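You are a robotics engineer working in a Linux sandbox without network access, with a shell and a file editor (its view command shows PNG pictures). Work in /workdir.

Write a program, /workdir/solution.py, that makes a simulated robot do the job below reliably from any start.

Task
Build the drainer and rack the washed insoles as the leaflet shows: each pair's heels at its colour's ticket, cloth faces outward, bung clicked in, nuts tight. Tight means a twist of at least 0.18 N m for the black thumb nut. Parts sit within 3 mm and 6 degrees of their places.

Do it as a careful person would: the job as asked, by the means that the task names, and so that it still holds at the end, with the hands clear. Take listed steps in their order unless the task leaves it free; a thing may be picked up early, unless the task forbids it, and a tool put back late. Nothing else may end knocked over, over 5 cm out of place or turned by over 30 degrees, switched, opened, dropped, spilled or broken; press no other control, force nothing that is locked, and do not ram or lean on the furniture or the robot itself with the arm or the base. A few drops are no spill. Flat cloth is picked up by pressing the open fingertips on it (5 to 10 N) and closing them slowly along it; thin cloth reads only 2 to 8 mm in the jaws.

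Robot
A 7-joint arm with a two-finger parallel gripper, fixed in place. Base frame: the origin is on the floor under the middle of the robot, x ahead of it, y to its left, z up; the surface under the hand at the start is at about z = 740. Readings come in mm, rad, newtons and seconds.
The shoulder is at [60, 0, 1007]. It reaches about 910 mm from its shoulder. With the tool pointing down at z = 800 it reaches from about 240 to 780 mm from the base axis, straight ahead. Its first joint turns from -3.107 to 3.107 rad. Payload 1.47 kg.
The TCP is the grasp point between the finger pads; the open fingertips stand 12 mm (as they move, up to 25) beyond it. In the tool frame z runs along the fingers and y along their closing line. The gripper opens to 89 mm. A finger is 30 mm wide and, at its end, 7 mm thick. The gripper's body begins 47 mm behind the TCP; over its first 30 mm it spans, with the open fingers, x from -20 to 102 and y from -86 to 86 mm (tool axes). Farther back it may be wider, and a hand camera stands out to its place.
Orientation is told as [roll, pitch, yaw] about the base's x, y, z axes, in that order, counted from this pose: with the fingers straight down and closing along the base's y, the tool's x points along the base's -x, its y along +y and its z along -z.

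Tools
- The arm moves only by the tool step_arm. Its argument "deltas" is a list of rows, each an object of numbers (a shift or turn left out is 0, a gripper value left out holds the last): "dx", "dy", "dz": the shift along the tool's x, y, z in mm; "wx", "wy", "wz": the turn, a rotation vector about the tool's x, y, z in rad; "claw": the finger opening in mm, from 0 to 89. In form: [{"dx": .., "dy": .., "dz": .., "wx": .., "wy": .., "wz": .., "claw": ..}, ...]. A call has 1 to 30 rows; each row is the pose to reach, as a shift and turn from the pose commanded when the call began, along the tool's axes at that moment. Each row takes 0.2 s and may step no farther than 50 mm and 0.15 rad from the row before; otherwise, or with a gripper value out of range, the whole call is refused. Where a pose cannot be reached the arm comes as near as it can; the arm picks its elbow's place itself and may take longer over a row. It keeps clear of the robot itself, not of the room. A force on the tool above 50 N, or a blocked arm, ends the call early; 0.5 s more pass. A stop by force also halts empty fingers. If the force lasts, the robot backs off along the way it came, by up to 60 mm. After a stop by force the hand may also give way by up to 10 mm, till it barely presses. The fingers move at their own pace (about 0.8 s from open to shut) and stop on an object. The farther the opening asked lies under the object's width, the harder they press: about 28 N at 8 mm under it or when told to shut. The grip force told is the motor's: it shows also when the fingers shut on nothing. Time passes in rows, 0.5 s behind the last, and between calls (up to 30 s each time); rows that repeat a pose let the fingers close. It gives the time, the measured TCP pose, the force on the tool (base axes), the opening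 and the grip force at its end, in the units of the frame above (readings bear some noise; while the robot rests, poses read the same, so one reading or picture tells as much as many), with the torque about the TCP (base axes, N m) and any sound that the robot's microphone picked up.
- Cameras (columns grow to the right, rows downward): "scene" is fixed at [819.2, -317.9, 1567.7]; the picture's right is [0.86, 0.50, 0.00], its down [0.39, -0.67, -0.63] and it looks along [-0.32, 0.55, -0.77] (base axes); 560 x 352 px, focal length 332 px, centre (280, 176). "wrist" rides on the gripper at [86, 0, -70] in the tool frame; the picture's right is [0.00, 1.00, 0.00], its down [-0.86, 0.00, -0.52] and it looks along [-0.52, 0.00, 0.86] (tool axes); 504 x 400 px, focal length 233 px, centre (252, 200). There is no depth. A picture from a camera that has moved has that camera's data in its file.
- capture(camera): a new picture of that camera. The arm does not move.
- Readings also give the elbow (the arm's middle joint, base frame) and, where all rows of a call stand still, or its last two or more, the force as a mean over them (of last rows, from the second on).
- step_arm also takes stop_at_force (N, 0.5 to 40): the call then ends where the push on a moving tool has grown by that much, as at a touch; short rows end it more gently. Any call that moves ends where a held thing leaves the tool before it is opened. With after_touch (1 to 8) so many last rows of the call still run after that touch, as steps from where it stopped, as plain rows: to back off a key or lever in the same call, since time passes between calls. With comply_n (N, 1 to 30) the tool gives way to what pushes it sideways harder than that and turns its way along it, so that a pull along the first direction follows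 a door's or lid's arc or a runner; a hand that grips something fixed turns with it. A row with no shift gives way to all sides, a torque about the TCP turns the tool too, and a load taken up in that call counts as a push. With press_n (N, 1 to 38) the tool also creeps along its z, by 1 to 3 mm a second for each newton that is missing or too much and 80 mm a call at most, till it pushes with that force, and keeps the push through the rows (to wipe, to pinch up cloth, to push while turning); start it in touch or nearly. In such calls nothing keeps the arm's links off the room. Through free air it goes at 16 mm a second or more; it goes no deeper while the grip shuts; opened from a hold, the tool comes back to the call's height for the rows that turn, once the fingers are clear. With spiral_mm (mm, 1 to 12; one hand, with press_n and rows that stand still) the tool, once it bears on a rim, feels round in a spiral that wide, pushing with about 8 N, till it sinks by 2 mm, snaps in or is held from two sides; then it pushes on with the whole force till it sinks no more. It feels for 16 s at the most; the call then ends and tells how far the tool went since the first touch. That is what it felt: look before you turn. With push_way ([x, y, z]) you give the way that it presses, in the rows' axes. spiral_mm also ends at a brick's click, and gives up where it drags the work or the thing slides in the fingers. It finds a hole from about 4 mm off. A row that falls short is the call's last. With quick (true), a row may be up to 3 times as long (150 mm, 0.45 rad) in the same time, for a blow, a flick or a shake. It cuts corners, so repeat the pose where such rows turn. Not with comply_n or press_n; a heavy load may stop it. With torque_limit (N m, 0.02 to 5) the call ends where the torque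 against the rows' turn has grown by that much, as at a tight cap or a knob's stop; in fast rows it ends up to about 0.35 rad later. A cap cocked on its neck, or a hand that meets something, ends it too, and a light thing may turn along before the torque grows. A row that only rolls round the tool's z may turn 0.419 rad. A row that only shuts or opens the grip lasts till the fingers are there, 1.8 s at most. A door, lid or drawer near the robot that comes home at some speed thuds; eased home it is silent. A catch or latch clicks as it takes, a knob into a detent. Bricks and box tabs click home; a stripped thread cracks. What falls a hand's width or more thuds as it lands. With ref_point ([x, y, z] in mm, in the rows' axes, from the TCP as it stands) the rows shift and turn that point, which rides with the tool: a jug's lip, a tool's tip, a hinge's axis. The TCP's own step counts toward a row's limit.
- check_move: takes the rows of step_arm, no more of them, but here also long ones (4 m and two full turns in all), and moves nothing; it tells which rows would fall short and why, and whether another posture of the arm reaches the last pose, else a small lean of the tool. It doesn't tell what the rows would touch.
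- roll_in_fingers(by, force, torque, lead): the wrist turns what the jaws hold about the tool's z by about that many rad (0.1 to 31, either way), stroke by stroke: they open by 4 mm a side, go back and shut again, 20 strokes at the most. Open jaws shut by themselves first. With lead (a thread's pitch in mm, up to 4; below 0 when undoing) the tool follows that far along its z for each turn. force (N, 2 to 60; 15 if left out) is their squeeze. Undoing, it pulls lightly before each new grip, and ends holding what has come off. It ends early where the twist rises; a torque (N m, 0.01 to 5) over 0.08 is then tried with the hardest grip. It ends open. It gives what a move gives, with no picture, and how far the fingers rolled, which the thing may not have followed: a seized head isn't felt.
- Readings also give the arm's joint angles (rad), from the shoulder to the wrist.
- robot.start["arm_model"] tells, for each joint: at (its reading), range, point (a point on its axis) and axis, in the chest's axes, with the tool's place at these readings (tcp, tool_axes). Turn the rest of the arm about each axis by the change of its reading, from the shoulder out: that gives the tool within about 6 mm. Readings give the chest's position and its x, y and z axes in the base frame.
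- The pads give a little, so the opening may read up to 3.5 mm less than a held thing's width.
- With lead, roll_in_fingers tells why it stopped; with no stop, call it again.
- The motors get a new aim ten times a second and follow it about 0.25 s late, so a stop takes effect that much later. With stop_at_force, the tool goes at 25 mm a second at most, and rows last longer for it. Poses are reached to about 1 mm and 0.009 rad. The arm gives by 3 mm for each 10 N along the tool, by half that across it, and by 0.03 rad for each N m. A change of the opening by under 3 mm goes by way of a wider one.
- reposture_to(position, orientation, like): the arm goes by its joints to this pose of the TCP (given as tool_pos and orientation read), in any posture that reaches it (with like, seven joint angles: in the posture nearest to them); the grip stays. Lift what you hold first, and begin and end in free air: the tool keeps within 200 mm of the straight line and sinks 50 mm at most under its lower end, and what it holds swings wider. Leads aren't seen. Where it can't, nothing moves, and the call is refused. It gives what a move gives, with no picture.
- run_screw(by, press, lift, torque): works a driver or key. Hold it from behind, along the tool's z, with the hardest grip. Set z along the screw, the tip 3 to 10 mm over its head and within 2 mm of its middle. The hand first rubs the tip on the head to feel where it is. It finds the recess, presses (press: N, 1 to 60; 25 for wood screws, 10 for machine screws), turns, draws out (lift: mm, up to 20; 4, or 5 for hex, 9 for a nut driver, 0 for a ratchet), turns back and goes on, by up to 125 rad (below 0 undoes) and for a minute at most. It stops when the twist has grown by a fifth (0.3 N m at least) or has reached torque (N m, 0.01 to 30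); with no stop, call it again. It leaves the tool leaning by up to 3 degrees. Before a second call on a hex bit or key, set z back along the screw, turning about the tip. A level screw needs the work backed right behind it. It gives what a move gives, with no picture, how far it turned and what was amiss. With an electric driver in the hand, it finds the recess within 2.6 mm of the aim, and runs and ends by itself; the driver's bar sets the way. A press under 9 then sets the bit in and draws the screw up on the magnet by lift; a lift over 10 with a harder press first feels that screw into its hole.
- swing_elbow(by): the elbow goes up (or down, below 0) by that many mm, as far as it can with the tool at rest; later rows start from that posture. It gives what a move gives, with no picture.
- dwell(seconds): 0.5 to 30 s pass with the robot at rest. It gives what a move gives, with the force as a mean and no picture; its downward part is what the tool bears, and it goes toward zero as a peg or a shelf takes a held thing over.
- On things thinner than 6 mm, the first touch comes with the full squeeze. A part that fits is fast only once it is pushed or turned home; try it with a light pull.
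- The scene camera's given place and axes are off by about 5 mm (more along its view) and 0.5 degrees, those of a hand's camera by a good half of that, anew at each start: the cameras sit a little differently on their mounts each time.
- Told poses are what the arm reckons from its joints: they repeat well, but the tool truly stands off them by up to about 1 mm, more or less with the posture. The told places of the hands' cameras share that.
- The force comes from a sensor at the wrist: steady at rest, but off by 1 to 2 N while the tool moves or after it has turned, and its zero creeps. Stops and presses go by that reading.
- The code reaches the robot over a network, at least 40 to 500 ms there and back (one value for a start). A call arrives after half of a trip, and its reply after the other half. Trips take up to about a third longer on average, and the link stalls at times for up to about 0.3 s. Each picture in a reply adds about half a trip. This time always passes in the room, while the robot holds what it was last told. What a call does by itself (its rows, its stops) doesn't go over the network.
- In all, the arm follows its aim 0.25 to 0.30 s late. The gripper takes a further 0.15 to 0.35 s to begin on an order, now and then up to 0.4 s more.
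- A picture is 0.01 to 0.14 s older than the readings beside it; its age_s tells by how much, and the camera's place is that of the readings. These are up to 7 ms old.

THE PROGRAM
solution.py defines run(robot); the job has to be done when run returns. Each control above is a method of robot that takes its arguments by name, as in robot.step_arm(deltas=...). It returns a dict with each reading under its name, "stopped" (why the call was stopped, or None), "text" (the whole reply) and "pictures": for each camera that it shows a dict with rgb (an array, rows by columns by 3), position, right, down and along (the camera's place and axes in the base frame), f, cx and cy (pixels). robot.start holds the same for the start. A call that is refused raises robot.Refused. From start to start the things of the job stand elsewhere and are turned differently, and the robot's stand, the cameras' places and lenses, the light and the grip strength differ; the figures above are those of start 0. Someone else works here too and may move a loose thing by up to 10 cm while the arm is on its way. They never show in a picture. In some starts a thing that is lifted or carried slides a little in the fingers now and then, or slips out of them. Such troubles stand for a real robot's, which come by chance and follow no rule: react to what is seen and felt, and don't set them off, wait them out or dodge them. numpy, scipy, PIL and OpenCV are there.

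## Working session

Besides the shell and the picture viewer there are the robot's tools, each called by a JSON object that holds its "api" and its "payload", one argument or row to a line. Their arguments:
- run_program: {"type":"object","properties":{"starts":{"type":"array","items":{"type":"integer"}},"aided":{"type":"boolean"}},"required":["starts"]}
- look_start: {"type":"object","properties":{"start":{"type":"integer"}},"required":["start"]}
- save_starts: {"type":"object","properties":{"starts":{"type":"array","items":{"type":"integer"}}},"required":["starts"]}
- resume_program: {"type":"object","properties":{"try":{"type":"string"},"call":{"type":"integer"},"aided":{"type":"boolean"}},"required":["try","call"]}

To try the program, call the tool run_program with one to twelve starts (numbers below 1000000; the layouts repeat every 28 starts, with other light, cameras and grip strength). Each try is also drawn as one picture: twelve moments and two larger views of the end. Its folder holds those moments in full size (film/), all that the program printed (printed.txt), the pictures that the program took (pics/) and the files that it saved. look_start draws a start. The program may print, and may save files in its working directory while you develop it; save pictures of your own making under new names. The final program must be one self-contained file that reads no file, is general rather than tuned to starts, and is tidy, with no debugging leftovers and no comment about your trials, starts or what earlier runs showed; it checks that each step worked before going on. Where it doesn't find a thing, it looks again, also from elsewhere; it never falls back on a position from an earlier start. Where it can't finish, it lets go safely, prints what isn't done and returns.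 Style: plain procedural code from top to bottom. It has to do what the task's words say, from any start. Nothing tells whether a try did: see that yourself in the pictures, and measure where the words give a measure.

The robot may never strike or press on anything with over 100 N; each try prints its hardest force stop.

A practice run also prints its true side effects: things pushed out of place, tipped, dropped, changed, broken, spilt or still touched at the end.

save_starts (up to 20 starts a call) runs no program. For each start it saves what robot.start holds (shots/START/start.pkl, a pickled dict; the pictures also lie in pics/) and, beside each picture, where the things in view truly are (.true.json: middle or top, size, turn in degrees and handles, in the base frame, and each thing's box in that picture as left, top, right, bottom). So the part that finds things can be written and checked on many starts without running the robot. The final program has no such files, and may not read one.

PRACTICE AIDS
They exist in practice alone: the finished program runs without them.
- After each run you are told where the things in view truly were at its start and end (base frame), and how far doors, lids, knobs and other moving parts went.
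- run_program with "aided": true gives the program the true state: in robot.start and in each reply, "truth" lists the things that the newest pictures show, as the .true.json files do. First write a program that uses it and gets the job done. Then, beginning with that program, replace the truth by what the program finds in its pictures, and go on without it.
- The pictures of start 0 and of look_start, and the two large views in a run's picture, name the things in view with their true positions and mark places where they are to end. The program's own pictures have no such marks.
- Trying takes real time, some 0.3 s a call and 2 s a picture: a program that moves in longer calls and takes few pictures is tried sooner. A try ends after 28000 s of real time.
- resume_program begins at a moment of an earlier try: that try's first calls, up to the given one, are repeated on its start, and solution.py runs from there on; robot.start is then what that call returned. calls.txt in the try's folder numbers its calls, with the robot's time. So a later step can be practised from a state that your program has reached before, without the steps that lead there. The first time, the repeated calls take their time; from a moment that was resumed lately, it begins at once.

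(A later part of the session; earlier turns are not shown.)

```bash
cd /workdir && ls && wc -l src/* && cat src/0_head.py src/a_geom.py src/b_models.py
```

```text
G
L
ba.py
base.py
build.sh
d6.py
dev.py
ed.py
ex1.py
ex2.py
geo.pkl
geo.py
h.py
lf.py
mkres.py
mont.py
pics
res.py
runs
shots
solution.py
src
start0
t1.py
t10.py
t2.py
t3.py
t4.py
t5.py
t6.py
t7.py
t8.py
t9.py
u.py
v
x1.py
x2.py
   46 src/0_head.py
  125 src/a_geom.py
  102 src/b_models.py
  132 src/c_edges.py
  165 src/d_find.py
  207 src/e_arm.py
  137 src/f_plan.py
   85 src/g_job.py
   76 src/h_track.py
  343 src/i_work.py
 1418 total
"""Build the insole drainer and rack the insoles as the leaflet shows.

Every thing is a set of prisms with a pose (a 4 x 4 frame, in mm). Things are found by their colours in
the wrist camera's pictures and placed exactly by their edges. Each part is looked at again before it is
gripped and before it is set in, is felt home, and is looked at once more afterwards.
"""
import itertools

import cv2
import numpy as np
from numpy.linalg import inv, norm
from scipy.optimize import linear_sum_assignment
from scipy.spatial.transform import Rotation

SHOULDER = np.array([60.0, 0.0, 1007.0])
DOWN = np.diag([1.0, -1.0, -1.0, 1.0])
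COLOURS = dict(table=(195, 190, 165), steel=(196, 199, 194), black=(56, 56, 53), hole=(20, 20, 18),
               slot=(85, 85, 82), white=(232, 237, 227), red=(169, 57, 48), teal=(59, 131, 121),
               wood=(183, 150, 103), green=(22, 84, 55), foam=(105, 102, 88), grey=(120, 117, 108),
               blue=(75, 110, 162), orange=(197, 117, 63), purple=(113, 87, 140))
PAIRS = dict(grey=268, blue=258, orange=250, purple=240)  # lengths, in the leaflet's order from the left
SOLE = [(-100, 0), (-111, 2.2), (-120.5, 8.5), (-126.8, 18), (-129, 29), (-126.8, 40), (-120.5, 49.5), (-111, 55.8),
        (-100, 58), (-55, 58), (-15, 58), (10, 68), (38, 81), (62, 85), (85, 83), (105, 77), (120, 68),
        (127, 59), (129, 50), (126, 39), (117, 26), (103, 13.5), (85, 4), (65, 0)]  # outline at length 258
FLOOR, RAIL, SLOT_Y, ROD_TOP, ROD_X = 8.0, 21.2, -131.1, 169.0, 138.0  # from the middle of the pan's underside

# How far a fit may move a thing: shifts (mm) and turns (rad) along and about x, y and z.
ON_TABLE = (30, 30, 0.01, 1e-5, 1e-5, 0.3)
IN_SLOT = (5, 2, 0.01, 0.03, 1e-5, 0.03)
ACROSS_SLOT = (0.01, 2, 0.01, 0.03, 1e-5, 0.03)
IN_HAND = (0.01, 0.3, 3, 0.002, 1e-5, 0.003)

ROUND = ('bung', 'nut', 'post')
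FREEING = dict(insole=90, post=80)  # how far a part goes straight up to come free
ENTRY = dict(bung=6, comb=21, ticket=11, insole=34, post=161, handle=26, nut=7)  # how far it goes into its seat
PLAY = dict(ticket=8.5, insole=13, post=12, handle=9)  # how much too high a part that slid in the fingers may end
TIPS = dict(bung=(0.876, 1.834), post=(np.pi / 2,), ticket=(np.pi / 2,))  # the tilts at which a fallen part rests
HALF_SPAN = dict(comb=115, handle=ROD_X, insole=60)  # from the middle of a long part to where it is seated
THREAD = 6.8  # mm of thread that a nut runs down, at 1 mm a turn
TIGHT = 0.22  # N m felt at the wrist: the 0.18 asked for and a margin
SEEN = 0.3  # the share of its edges that must show for a thing to count as seen

STATE = {}
THINGS = []


# ---------------------------------------------------------------- poses and shapes

def pose(x=0.0, y=0.0, z=0.0, yaw=0.0):
    c, s = np.cos(yaw), np.sin(yaw)
    return np.array([[c, -s, 0, x], [s, c, 0, y], [0, 0, 1, z], [0, 0, 0, 1.0]])


def twist(shift=(0, 0, 0), turn=(0, 0, 0)):
    frame = np.eye(4)
    frame[:3, :3] = Rotation.from_rotvec(np.array(turn, float)).as_matrix()
    frame[:3, 3] = shift
    return frame


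def apply(frame, points):
    return np.asarray(points, float) @ frame[:3, :3].T + frame[:3, 3]


def raised(frame, height):
    return pose(z=height) @ frame


def turn_of(frame):
    return Rotation.from_matrix(frame[:3, :3]).as_rotvec()


def yaw_of(frame):
    return np.arctan2(frame[1, 0], frame[0, 0])


def unit(vectors):
    return vectors / np.maximum(norm(vectors, axis=-1, keepdims=True), 1e-9)


def rectangle(x0, x1, y0, y1):
    return [(x0, y0), (x1, y0), (x1, y1), (x0, y1)]


def circle(radius, x=0.0, y=0.0, corners=20):
    angles = np.arange(corners) * 2 * np.pi / corners
    return np.c_[x + radius * np.cos(angles), y + radius * np.sin(angles)]


def prism(outline, low, high, colour, axis=2, caps=None):
    """An outline drawn out along z (axis 2) or y (axis 1), with points along all its edges."""
    outline = np.array(outline, float)
    ahead = np.roll(outline, -1, 0)
    if np.sum(outline[:, 0] * ahead[:, 1] - outline[:, 1] * ahead[:, 0]) < 0:
        outline = outline[::-1]
    sides = np.roll(outline, -1, 0) - outline
    normals = unit(np.c_[sides[:, 1], -sides[:, 0], np.zeros(len(sides))])
    rows = []
    for i, (corner, side) in enumerate(zip(outline, sides)):
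        count = int(norm(side) ** 0.7 / 1.9) + 1
        for part in (np.arange(count) + 0.5) / count:
            rows.append([(*(corner + part * side), high), (*unit(side), 0), normals[i], (0, 0, 1)])
            if high - low > 0.5:
                rows.append([(*(corner + part * side), low), (*unit(side), 0), normals[i], (0, 0, -1)])
        count = int((high - low) ** 0.7 / 1.9 + 0.5)
        for part in (np.arange(count) + 0.5) / max(count, 1):
            rows.append([(*corner, low + part * (high - low)), (0, 0, 1), normals[i - 1], normals[i]])
    order = [0, 1, 2] if axis == 2 else [0, 2, 1]
    bounds = np.array([(*outline.min(0), low), (*outline.max(0), high)])
    return dict(outline=outline, sides=sides, order=order, bounds=bounds, edges=np.array(rows)[:, :, order],
                normals=np.vstack([normals, (0, 0, -1), (0, 0, 1)])[:, order],
                colours=np.array([COLOURS[colour]] * len(sides) + [COLOURS[caps or colour]] * 2, float))


def bored(radius, bore, low, high, colour):
    return [prism(circle(radius), low, high, colour), prism(circle(bore), high, high + 0.05, 'hole')]


def thing(kind, solids, frame, **more):
    edges = np.vstack([solid['edges'] for solid in solids])
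    return dict(kind=kind, solids=solids, pose=frame, edges=edges, points=edges[:, 0], **more)


def middle_of(item):
    return apply(item['pose'], (item['points'].min(0) + item['points'].max(0)) / 2)


def others_than(item):
    return [other for other in THINGS if item is None or other['solids'] is not item['solids']]


def set_pose(item, frame):
    """Give a thing a new pose; what stands on it goes along."""
    for other in THINGS:
        if other['base'] is item:
            set_pose(other, frame @ inv(item['pose']) @ other['pose'])
    item['pose'] = frame


def cast(things, eye, rays):
    """For each ray the distance to the nearest surface, its shaded colour and the index of its thing."""
    depth = np.where(rays[:, 2] < -1e-3, (STATE['table'] - eye[2]) / np.minimum(rays[:, 2], -1e-3), 1e5) + 1.0
    colour = np.tile(np.array(COLOURS['table'], float), (len(rays), 1))
    owner = np.full(len(rays), -1)
    for index, item in enumerate(things):
        start, ways = apply(inv(item['pose']), eye), rays @ item['pose'][:3, :3] + 1e-9
        for solid in item['solids']:
            origin, way = start[solid['order']], ways[:, solid['order']]
            first, second = (solid['bounds'][0] - origin) / way, (solid['bounds'][1] - origin) / way
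            enter, leave = np.minimum(first, second), np.maximum(first, second)
            near = np.flatnonzero(np.maximum(enter.max(1), 0) < np.minimum(leave.min(1), depth))
            if not len(near):
                continue
            way, enter, leave = way[near], enter[near, 2:], leave[near, 2:]
            offset, sides = solid['outline'] - origin[:2], solid['sides']
            cross = way[:, :1] * sides[:, 1] - way[:, 1:2] * sides[:, 0] + 1e-15
            reach = (offset[:, 0] * sides[:, 1] - offset[:, 1] * sides[:, 0]) / cross
            part = (offset[:, 0] * way[:, 1:2] - offset[:, 1] * way[:, :1]) / cross
            crossed = (part >= 0) & (part < 1) & (reach > enter)
            hits = np.where(crossed & (reach < leave) & (reach > 0), reach, np.inf)
            on_cap = (crossed.sum(1) % 2 == 1) & (enter[:, 0] > 0)
            face = np.where(on_cap, len(sides) + (way[:, 2] < 0), hits.argmin(1))
            reach = np.where(on_cap, enter[:, 0], hits.min(1))
            closer = reach < depth[near]
            near, face = near[closer], face[closer]
            upward = np.clip(solid['normals'][face] @ item['pose'][2, :3], 0, 1)
            depth[near], owner[near] = reach[closer], index
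            colour[near] = solid['colours'][face] * (0.65 + 0.35 * upward)[:, None]
    return depth, colour, owner


# ---------------------------------------------------------------- the things of the job

def pan_solids():
    rim = [(152, -119), (152, 144.6), (-152, 144.6), (-152, -119), (-149.5, -119), (-149.5, 142.2), (149.5, 142.2),
           (149.5, -119)]
    bracket = [(110.2, -11.6), (123.7, -11.6), (123.7, 11.6), (110.2, 11.6), (110.2, 7.9), (120, 7.9), (120, -7.9),
               (110.2, -7.9)]
    solids = [prism(rectangle(-151, 151, -142, 143), 0, FLOOR, 'steel'), prism(rim, 0, 18.2, 'steel'),
              prism(rectangle(-151.6, 151.6, -142.6, -119), 0, RAIL, 'steel'), *bored(13, 6.4, FLOOR, 15, 'steel')]
    solids += [prism(rectangle(x - 12.4, x + 12.4, SLOT_Y - 3.3, SLOT_Y + 3.3), RAIL, RAIL + 0.05, 'slot')
               for x in (-84, -28, 28, 84)]
    for side in (-1, 1):
        solids += [prism(circle(3.9, side * ROD_X), FLOOR, 149, 'steel'),
                   prism(circle(3.5, side * ROD_X), 149, ROD_TOP, 'steel')]
        solids += [prism([(side * x, y + row) for x, y in bracket], FLOOR, 28.8, 'black') for row in (-60, 60)]
    return solids


def comb_solids():
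    outline = [(119, 48), (119, 0), (-119, 0), (-119, 48)]
    for x in np.arange(-98, 99, 28):
        outline += [(x - 8, 48), (x - 4, 42), (x - 4, 14), (x + 4, 14), (x + 4, 42), (x + 8, 48)]
    return [prism(outline, -7, 7, 'white', axis=1)]


def tub_solids():
    corner = circle(17, 126, 107, 12)[:4]
    rim = np.vstack([corner, corner[::-1] * (-1, 1), -corner, corner[::-1] * (1, -1), corner[:1]])
    return [prism(np.vstack([rim, rim[::-1] * 0.97]), 0, 40, 'green'), prism(rim[:-1] * 0.97, 0, 8, 'green')]


def model(kind, colour=None):
    """A thing of the given kind, with its origin in the middle of its underside."""
    stands = dict(strip=(88, 16, 13.5), stand=(53.5, 22, 10), block=(21, 21, 13))
    colour = colour or dict(pan='steel', comb='white', tub='green', bung='red', nut='black', post='black',
                            handle='teal', leaflet='white').get(kind, 'wood')
    if kind in stands:
        x, y, z = stands[kind]
        solids = [prism(rectangle(-x, x, -y, y), 0, z, colour)]
    elif kind == 'bung':
        solids = [prism(circle(radius), low, high, colour) for radius, low, high in ((6, 0, 6), (11, 6, 9), (7.5, 9, 22))]
    elif kind == 'nut':
        solids = bored(13.5, 4, 0, 12.7, colour)
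    elif kind == 'post':
        solids = bored(9, 4.4, 0, 135, colour)
    elif kind == 'handle':
        solids = [prism(rectangle(-152, 152, -13, 13), 0, 12, colour)]
        solids += [prism(circle(4.4, x), 12, 12.05, 'hole') for x in (-ROD_X, ROD_X)]
    elif kind == 'ticket':
        solids = [prism(rectangle(-12, 12, -3, 3), 0, 40, colour)]
    elif kind == 'insole':
        solids = [prism(np.array(SOLE) * PAIRS[colour] / 258, -3, 3, colour, axis=1, caps='foam')]
    elif kind == 'leaflet':
        solids = [prism([(0, 0), (156, 271), (159, 269), (4, 0)], -218, 218, colour, axis=1)]
    else:
        solids = dict(pan=pan_solids, comb=comb_solids, tub=tub_solids)[kind]()
    item = thing(kind, solids, np.eye(4), colour=colour, base=None, turned=0.0)
    if kind == 'leaflet':
        item['points'] = lattice(range(0, 157, 6), range(-216, 217, 12), [0]) @ [[1, 0, 1.73], [0, 1, 0], [0, 0, 0]]
    return item


def lattice(xs, ys, zs):
    return np.array(list(itertools.product(xs, ys, zs)), float)


def marks_of(item, rest):
    """Groups of points of a resting thing where a colour should (weight above 0) or should not show."""
    kind, upright = item['kind'], rest[2, 2] > 0.9
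    if kind == 'pan':
        return [('black', 1.0, lattice((-120, 120), (-69, -60, -51, 51, 60, 69), [20])),
                ('black', -1.0, lattice((-120, -90, 90, 120), (-90, -30, 30, 90), [20])),
                ('steel', 0.5, lattice((-135, -45, 45, 135), (-100, -30, 30, 100), [20]))]
    if kind == 'comb' and upright:
        teeth = np.arange(-112, 113, 28)
        return [('bright', 1.0, lattice(teeth, (-2, 2), [47])), ('bright', -0.6, lattice(teeth[1:] - 14, (-2, 2), [47])),
                ('bright', -0.2, lattice(teeth, (-13, 13), [47])), ('pale', 0.4, lattice(teeth[1:] - 14, [0], [47]))]
    if kind == 'tub':
        rows = np.arange(-98, 99, 28)
        return [('green', 1.0, lattice((-141, 141), rows, [38])), ('green', -0.5, lattice((-153, 153), rows, [38])),
                ('green', 0.5, lattice(rows, (-122, 122), [38])), ('green', -0.5, lattice(rows, (-140, 140), [38])),
                ('edge', 1.0, lattice(range(-90, 0, 20), rows, [65])),
                ('edge', -1.0, lattice(range(-90, 0, 20), rows[1:] - 14, [65]))]
    if kind == 'leaflet':
        ink = [(50, y) for y in (20, 41, 62, -105, -126, -147)] + [(132, y) for y in range(-168, 169, 84)]
        paper = [(50, y) for y in (115, -30, -70, -180, -200)] + [(132, y) for y in range(-210, 211, 84)]
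        return [('bright', weight, np.array([(up / 2, y, up * 0.866) for up, y in places]))
                for weight, places in ((-0.7, ink), (1.0, paper))]
    points = apply(rest, item['points'])
    height = points[:, 2].max() * (0.7 if kind in ('bung', 'insole') else 1.0)
    hull = cv2.approxPolyDP(cv2.convexHull(np.float32(points[:, :2])), 1.0, True)[:, 0]
    corners = np.c_[hull, np.full(len(hull), height)]
    sides = np.roll(corners, -1, 0) - corners
    rim = np.vstack([corners + part * sides for part in (0.2, 0.5, 0.8)])
    outward = np.tile(unit(np.cross(sides, (0, 0, 1))), (3, 1))
    colour = 'bright' if kind == 'comb' else item['colour']
    marks = [(colour, 1.0, rim - 3.5 * outward), (colour, -1.0, rim + 6 * outward)]
    if kind == 'stand':
        marks.append(('black', 0.5, lattice((-30, 30), [0], (70, 135))))
    return marks
```

```bash
cd /workdir && cat src/e_arm.py src/f_plan.py
```

```text
# ---------------------------------------------------------------- moving the arm

def bearing_of(point):
    return np.arctan2(point[1] - SHOULDER[1], point[0] - SHOULDER[0])


def tool_at(point, heading, pitch=0.0):
    """The tool at a point, its camera toward the heading and its fingers pitched that way."""
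    return pose(*point, heading) @ DOWN @ twist(turn=(0, pitch, 0))


def posture(tool):
    """For a tool pose with the elbow up: the joint angles, the arm's stretch and points along its outer links."""
    axis = tool[:3, 2]
    flange = tool[:3, 3] - 246.8 * axis - SHOULDER
    forearm = unit(flange)
    for _ in range(8):
        link = unit(forearm - axis * (forearm @ axis))
        wrist = flange - 76 * link
        swing = np.arctan2(wrist[1], wrist[0])
        bend = np.arccos(np.clip((wrist @ wrist - 297.7 ** 2 - 351.2 ** 2) / (2 * 297.7 * 351.2), -1, 1))
        upper = np.arctan2(norm(wrist[:2]), wrist[2]) - np.arctan2(351.2 * np.sin(bend), 297.7 + 351.2 * np.cos(bend))
        outward, up = np.array([np.cos(swing), np.sin(swing), 0]), np.array([0, 0, 1.0])
        forearm = np.sin(upper + bend + 0.2225) * outward + np.cos(upper + bend + 0.2225) * up
    across, hinge = np.cross(up, outward), np.cross(link, axis)
    joints = [swing, upper - 0.1773, 0, bend + 0.3998, np.arctan2(np.cross(across, hinge) @ forearm, across @ hinge),
              np.arccos(np.clip(forearm @ axis, -1, 1)), np.arctan2(-hinge @ tool[:3, 0], link @ tool[:3, 0])]
    elbow = 297.7 * (np.sin(upper) * outward + np.cos(upper) * up)
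    links = np.vstack([np.linspace(flange + 70 * axis, flange, 3), np.linspace(wrist, elbow, 7)]) + SHOULDER
    return np.array(joints), norm(wrist), links


def strain(tool):
    """How awkward a tool pose is for the arm; infinite where it is out of reach."""
    joints, stretch, links = posture(tool)
    folded = norm((links[3] - SHOULDER)[:2]) < 95 or abs(joints[0] - bearing_of(tool[:3, 3])) > 1
    if not 140 < stretch < 641 or not 0.2 < joints[5] < 2.9 or abs(joints[6]) > 2.95 or folded:
        return np.inf
    return (max(stretch - 620, 0) / 25) ** 2 + 0.02 * abs(joints[6]) + 0.1 * abs(joints[4])


def within_reach(tool):
    """The pose drawn toward the shoulder's axis as far as the arm's length asks."""
    inward = pose(*(-4 * unit((tool[:3, 3] - SHOULDER)[:2])))
    for _ in range(100):
        if posture(tool)[1] < 641:
            break
        tool = inward @ tool
    return tool


def note(reply):
    tool = twist(reply['tool_pos'], Rotation.from_euler('xyz', reply['orientation']).as_rotvec())
    STATE.update(tool=tool @ pose(yaw=np.pi) @ DOWN, opening=reply['gripper_width'], force=np.array(reply['ft_force']),
                 torque=np.array(reply['wrist_torque']), joints=np.array(reply['joint angles']))
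    dev_note(reply) #DEV
    return reply


def line_to(goal, pace):
    """Poses in even steps of at most pace (mm) from the commanded pose to the goal."""
    whole = inv(STATE['aim']) @ goal
    count = int(max(norm(whole[:3, 3]) / pace, norm(turn_of(whole)) / 0.14)) + 1
    return [STATE['aim'] @ twist(whole[:3, 3] * part, turn_of(whole) * part) for part in np.arange(1, count + 1) / count]


def follow(path, claw=None, **options):
    """Run the tool through the poses and keep track of the pose commanded."""
    for first in range(0, len(path), 30):
        poses = path[first:first + 30]
        steps = [inv(STATE['aim']) @ frame for frame in poses]
        rows = [dict(zip(('dx', 'dy', 'dz', 'wx', 'wy', 'wz'), map(float, (*step[:3, 3], *turn_of(step)))),
                     **({} if claw is None else dict(claw=float(claw)))) for step in steps]
        reply = note(STATE['robot'].step_arm(deltas=rows, **options))
        STATE['aim'] = poses[-1].copy()
        lag = inv(STATE['aim']) @ STATE['tool']
        if reply['stopped'] or 'press_n' in options or norm(lag[:3, 3]) > 15:
            axis = STATE['tool'][:3, 2]
            STATE['aim'] = (STATE['tool'] if norm(turn_of(lag)) > 0.03 else STATE['aim']).copy()
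            STATE['aim'][:3, 3] = STATE['tool'][:3, 3] - 0.15 * (STATE['force'] + axis * (STATE['force'] @ axis))
            break
    check_grip()
    return reply


def check_grip():
    held = STATE['held']
    if held is not None and STATE['opening'] < 0.6 * STATE['width']:
        held['pose'], STATE['held'] = held['home'][0], None
        raise RuntimeError('it slipped out of the fingers')


def move(goal, pace=45.0):
    """Move in a straight line through free air."""
    for _ in range(2):
        if follow(line_to(goal, pace))['stopped']:
            raise RuntimeError('a move was stopped')
        if norm(STATE['tool'][:3, 3] - goal[:3, 3]) < 3.5:
            return
        STATE['aim'] = STATE['tool']
    raise RuntimeError('a move fell short')


def feel(goal, force):
    """Move toward the goal till the push grows by the force; tell whether it did."""
    return bool(follow(line_to(goal, 4.0), stop_at_force=force)['stopped'])


def settle(goal, points, tolerance=0.5):
    """Trim the pose till the given points (tool frame) stand over their goals."""
    for _ in range(4):
        error = apply(goal, points) - apply(STATE['tool'], points)
        dev('  settle', error.ravel()) #DEV
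        if norm(error[:, :2], axis=1).max() < tolerance and abs(error[:, 2]).max() < 1:
            break
        lag = inv(STATE['tool']) @ goal
        follow([STATE['aim'] @ twist(0.8 * lag[:3, 3], 0.8 * turn_of(lag))])


def set_claw(opening):
    follow([STATE['aim']], claw=np.clip(opening, 0, 89))


def tool_of(joints):
    """The tool's pose at the given joint angles."""
    arm, frame = STATE['arm'], pose(z=SHOULDER[2])
    for angle, at, point, axis in zip(joints, arm['at'], np.array(arm['point']), np.array(arm['axis'])):
        frame = frame @ twist(point, unit(axis) * (angle - at)) @ pose(*-point)
    return frame @ twist(arm['tcp'], turn_of(np.array(arm['tool_axes']).T))


def clearance(tool, obstacles):
    """How near the hand and what it holds come to the obstacles."""
    near, held = gaps(hand_boxes(STATE['opening']), apply(inv(tool), obstacles)).min(), STATE['held']
    if held is None:
        return near
    bounds = np.array([[held['points'].min(0), held['points'].max(0)]])
    return min(near, gaps(bounds, apply(inv(tool @ STATE['in_hand']), obstacles))[0])


def swing_to(goal, splits=3):
    """Go by the joints, with the elbow up; a swing that is refused or would pass near something goes in two."""
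    robot, joints, obstacles = STATE['robot'], posture(goal)[0], obstacles_for(STATE['held'])
    between = [tool_of(angles) for angles in np.linspace(STATE['joints'], joints, 17)]
    room = [clearance(frame, obstacles) for frame in between]
    if not splits or min(room) > min(28, room[0] - 5, room[-1] - 5):
        angles = Rotation.from_matrix((goal @ DOWN @ pose(yaw=np.pi))[:3, :3]).as_euler('xyz')
        try:
            reply = note(robot.reposture_to(position=goal[:3, 3].tolist(), orientation=angles.tolist(),
                                            like=joints.tolist()))
            STATE['aim'] = STATE['tool'] if reply['stopped'] else goal
            check_grip()
            if reply['stopped']:
                raise RuntimeError(f"a swing was stopped ({reply['stopped']})")
            return
        except robot.Refused:
            dev('  refused', splits, STATE['joints'], joints) #DEV
            if not splits:
                move(goal)
                return
    dev('  split', min(room)) #DEV
    level = (between[0][2, 3] + between[-1][2, 3]) / 2
    swing_to(within_reach(raised(between[8], max(level - between[8][2, 3], 0) + 12 * splits)), splits - 1)
    swing_to(goal, splits - 1)


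def way_up(tool, hang):
    """Poses from the tool's up to where something that hangs so far below it clears the rods."""
    rise = max(STATE['table'] + ROD_TOP + 40 + hang - tool[2, 3], 0)
    return [within_reach(raised(tool, height)) for height in np.linspace(0, rise, int(np.ceil(rise / 36)) + 1)]


def hang_of(tool):
    held = STATE['held']
    return 30 if held is None else max(30, tool[2, 3] - apply(tool @ STATE['in_hand'], held['points'])[:, 2].min())


def climb():
    path = way_up(STATE['aim'], hang_of(STATE['aim']))[1:]
    if path and follow(path)['stopped']:
        raise RuntimeError('the way up was stopped')


def travel(goal):
    """Go up, over everything and down to the goal."""
    climb()
    path = way_up(goal, hang_of(goal))[::-1]
    swing_to(path[0])
    if path[1:] and follow(path[1:])['stopped']:
        raise RuntimeError('the way down was stopped')


def look():
    note(STATE['robot'].dwell(seconds=0.5))
    check_grip()
    picture = STATE['robot'].capture(camera='wrist')['pictures']['wrist']
    if STATE['held'] is not None:
        STATE['held']['pose'] = STATE['tool'] @ STATE['in_hand']
    dev_look() #DEV
    return view_of(picture, STATE['tool'], STATE['opening'])


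def look_from(tool):
    travel(within_reach(tool))
    return look()


# ---------------------------------------------------------------- choosing grips

def hand_boxes(opening):
    """The hand as boxes in the tool frame (least and greatest corner): four for the fingers, two for their links."""
    half, tip = opening / 2, fingertip(opening)
    boxes = [[(-wide, side * half, low), (wide, side * (half + thick), high)] for wide, thick, low, high in
             ((15, 9, tip - 24, tip), (15, 14, tip - 45, tip - 24), (20, 42, -100, tip - 45)) for side in (-1, 1)]
    boxes += [[(-38, -52, -150), (38, 52, -47)], [(-58, -52, -125), (-35, 52, -60)], [(35, -24, -150), (117, 24, -50)]]
    return np.sort(np.array(boxes, float), 1)


def gaps(boxes, points):
    """For each box how near the points come to it; below 0 where one is inside."""
    outside = np.maximum(boxes[:, None, 0] - points, points - boxes[:, None, 1])
    return (norm(np.maximum(outside, 0), axis=2) + np.minimum(outside.max(2), 0)).min(1, initial=99)


def obstacles_for(part):
    """Points on all the other things, on the pegs of the posts' stand and on the robot's own foot."""
    foot = [np.c_[circle(75, *SHOULDER[:2]), np.full(20, z)] for z in np.arange(STATE['table'], SHOULDER[2] + 60, 20)]
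    pegs = [apply(item['pose'], lattice((-33, -27, 27, 33), (-3, 3), range(10, 56, 9)))
            for item in THINGS if item['kind'] == 'stand']
    return np.vstack(foot + pegs + [apply(item['pose'], item['points']) for item in others_than(part)])


def lowest_of(tool, opening):
    """The height of the lowest corner of each of the hand's boxes."""
    return tool[2, 3] + (hand_boxes(opening) * tool[2, :3]).min(1).sum(1)


def crowding(tool, opening, obstacles):
    """A cost for how near the hand and arm come to the obstacles and the table; infinite where they would touch."""
    boxes, local = hand_boxes(opening), apply(inv(tool), obstacles)
    near = gaps(boxes, local[np.all((local > (-80, -110, -170)) & (local < (140, 110, 45)), 1)])
    lowest = lowest_of(tool, opening) - STATE['table']
    links = posture(tool)[2]
    high = obstacles[obstacles[:, 2] > links[:, 2].min() - 80]
    body = min(near[4:].min(), lowest[4:].min() - FLOOR, links[:, 2].min() - STATE['table'] - 58,
               norm(links[:, None] - high, axis=2).min(initial=999) - 58)
    if near[:4].min() < 0.5 or lowest[:4].min() < 0.5 or body < 4:
        return np.inf
    return 0.1 * max(4 - near[:4].min(), 0) + 0.3 * max(2 - lowest[:4].min(), 0) + 0.06 * max(16 - body, 0)


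def visit_cost(tool, opening, obstacles, height):
    """The cost of a tool pose and of the way to it from above, which is straight up to the given height."""
    if lowest_of(tool, opening).min() < STATE['table']:
        return np.inf
    cost, worst = strain(tool) + strain(raised(tool, height)), 0
    for frame in way_up(tool, 100) + [raised(tool, 16)] if cost < np.inf else []:
        worst = max(worst, crowding(frame, opening, obstacles) if strain(frame) < np.inf else np.inf)
        if worst == np.inf:
            break
    return cost + worst


def grip_at(x, low, heading, pitch, corner, width):
    """The tool with its fingertips down to the given height; pitched, they meet the part toward their lower corner."""
    corner *= np.clip(pitch / 0.4, -1, 1)
    place = (x, 0, low + (15 - abs(corner)) * abs(np.sin(pitch)))
    return tool_at(place, heading, pitch) @ pose(corner, 0, -fingertip(width))


def grips_of(part):
    """Ways to hold a part, cheapest first: cost, the tool's pose in the part's frame, and the width gripped."""
    kind = part['kind']
    if kind == 'insole':
        top = np.array(SOLE[4:19]) * PAIRS[part['colour']] / 258
        spots = [(abs(x - 30) / 150, x, np.interp(x, *top.T) - 24, 0, 6) for x in (-75, -45, -15, 30, 45, 60, 75)]
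    elif kind in ROUND:
        low, width = dict(bung=(10.5, 15), nut=(2.5, 27), post=(104, 18))[kind]
        spots = [(0, 0, low, yaw, width) for yaw in np.arange(12) * np.pi / 12]
    else:
        spots = dict(comb=[(abs(x) / 60, x, 22, 0, 14) for x in range(-112, 113, 28)],
                     handle=[(abs(x) / 60, x, 2, 0, 26) for x in range(-120, 121, 30)],
                     ticket=[(0, 0, 19, 0, 6), (1, 0, 19, np.pi / 2, 24)])[kind]
    grips = [(cost + 1.5 * abs(pitch), grip_at(x, low, yaw + flip, pitch, 0 if kind == 'insole' else 7, width), width)
             for cost, x, low, yaw, width in spots for flip in (0, np.pi) for pitch in np.arange(-6, 8) * 0.14]
    return sorted(grips, key=lambda grip: grip[0])


def corner_grips(part):
    """Ways to hold a fallen part by a corner of the pads, which leaves room to turn it up."""
    z, corner, depth, width = dict(bung=(7.5, 7, 3, 22), post=(115, 10, 4.5, 18), ticket=(30, 13.5, 1.2, 24))[part['kind']]
    return [(1, tool_at((0, 0, z), heading, pitch) @ pose(side * corner, 0, depth - fingertip(width)), width)
            for heading in (-np.pi / 2, np.pi / 2) for side in (-1, 1) for pitch in np.arange(-32, 33) * 0.07]


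def turns_of(part):
    """The turns about its upright that leave a part the same."""
    count = 24 if part['kind'] in ROUND else 1 if part['kind'] == 'insole' else 2
    return [pose(yaw=2 * np.pi * i / count) for i in range(count)]


def leaned(grip, lean, width):
    """The grip leaned sideways about its fingertips, which reaches farther."""
    tips = pose(z=fingertip(width))
    return raised(grip @ tips @ twist(turn=(lean, 0, 0)) @ inv(tips), (width / 2 + 6) * abs(lean))


def choose_grip(part, grips, targets, height, leans=(0,)):
    """The cheapest way to hold a part that serves both where it is and at one of the targets, or None."""
    obstacles, least, plan, arrivals = obstacles_for(part), np.inf, None, {}
    for lean, (cost, grip, width) in itertools.product(leans, grips):
        cost += 10 * abs(lean)
        if cost >= least or abs((part['pose'] @ grip)[2, 1]) > 0.14:
            continue
        tool, lift = part['pose'] @ leaned(grip, lean, width), FREEING.get(part['kind'], 20)
        taking, opening = min((visit_cost(tool, width + play, obstacles, lift) - play / 200, width + play)
                              for play in (10, 20))
        for target in targets if cost + taking < least else ():
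            key = tuple(np.round(target @ grip, 2).ravel())
            if key not in arrivals:
                level = abs((target @ grip)[2, 1]) < 0.1
                arrivals[key] = visit_cost(target @ grip, width + 10, obstacles, height) if level else np.inf
            if cost + taking + arrivals[key] < least:
                least = cost + taking + arrivals[key]
                plan = dict(grip=grip, lean=lean, width=width, opening=opening, target=target)
    dev(' plan', least, plan and (plan['grip'][:3, 3], np.arcsin(plan['grip'][2, 0]), plan['lean'])) #DEV
    return plan


def free_spots(part):
    """Upright poses for a part on the bare table between the other things, the roomiest first."""
    obstacles, spots = obstacles_for(part) * (1, 1, 0), []
    bounds = np.array([[part['points'].min(0), part['points'].max(0)]]) + [[[0, 0, -500], [0, 0, 500]]]
    corners = lattice(*bounds[0].T[:2], [0])
    for radius, bearing, yaw in lattice(range(400, 641, 40), STATE['ahead'] + np.arange(-1.2, 1.2, 0.05), np.arange(6)):
        frame = pose(*SHOULDER[:2], STATE['table'], bearing) @ pose(radius, yaw=yaw * np.pi / 6)
        inland = min(cv2.pointPolygonTest(STATE['spread'], (x, y), True) for x, y, _ in apply(frame, corners))
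        if inland > 5 and not ground_at(frame[:3, 3]):
            room = gaps(bounds, apply(inv(frame), obstacles))[0]
            if room > 18:
                spots.append((min(room, 60) - norm(frame[:2, 3] - part['pose'][:2, 3]) / 30, frame))
    return [frame for _, frame in sorted(spots, key=lambda spot: -spot[0])]
```

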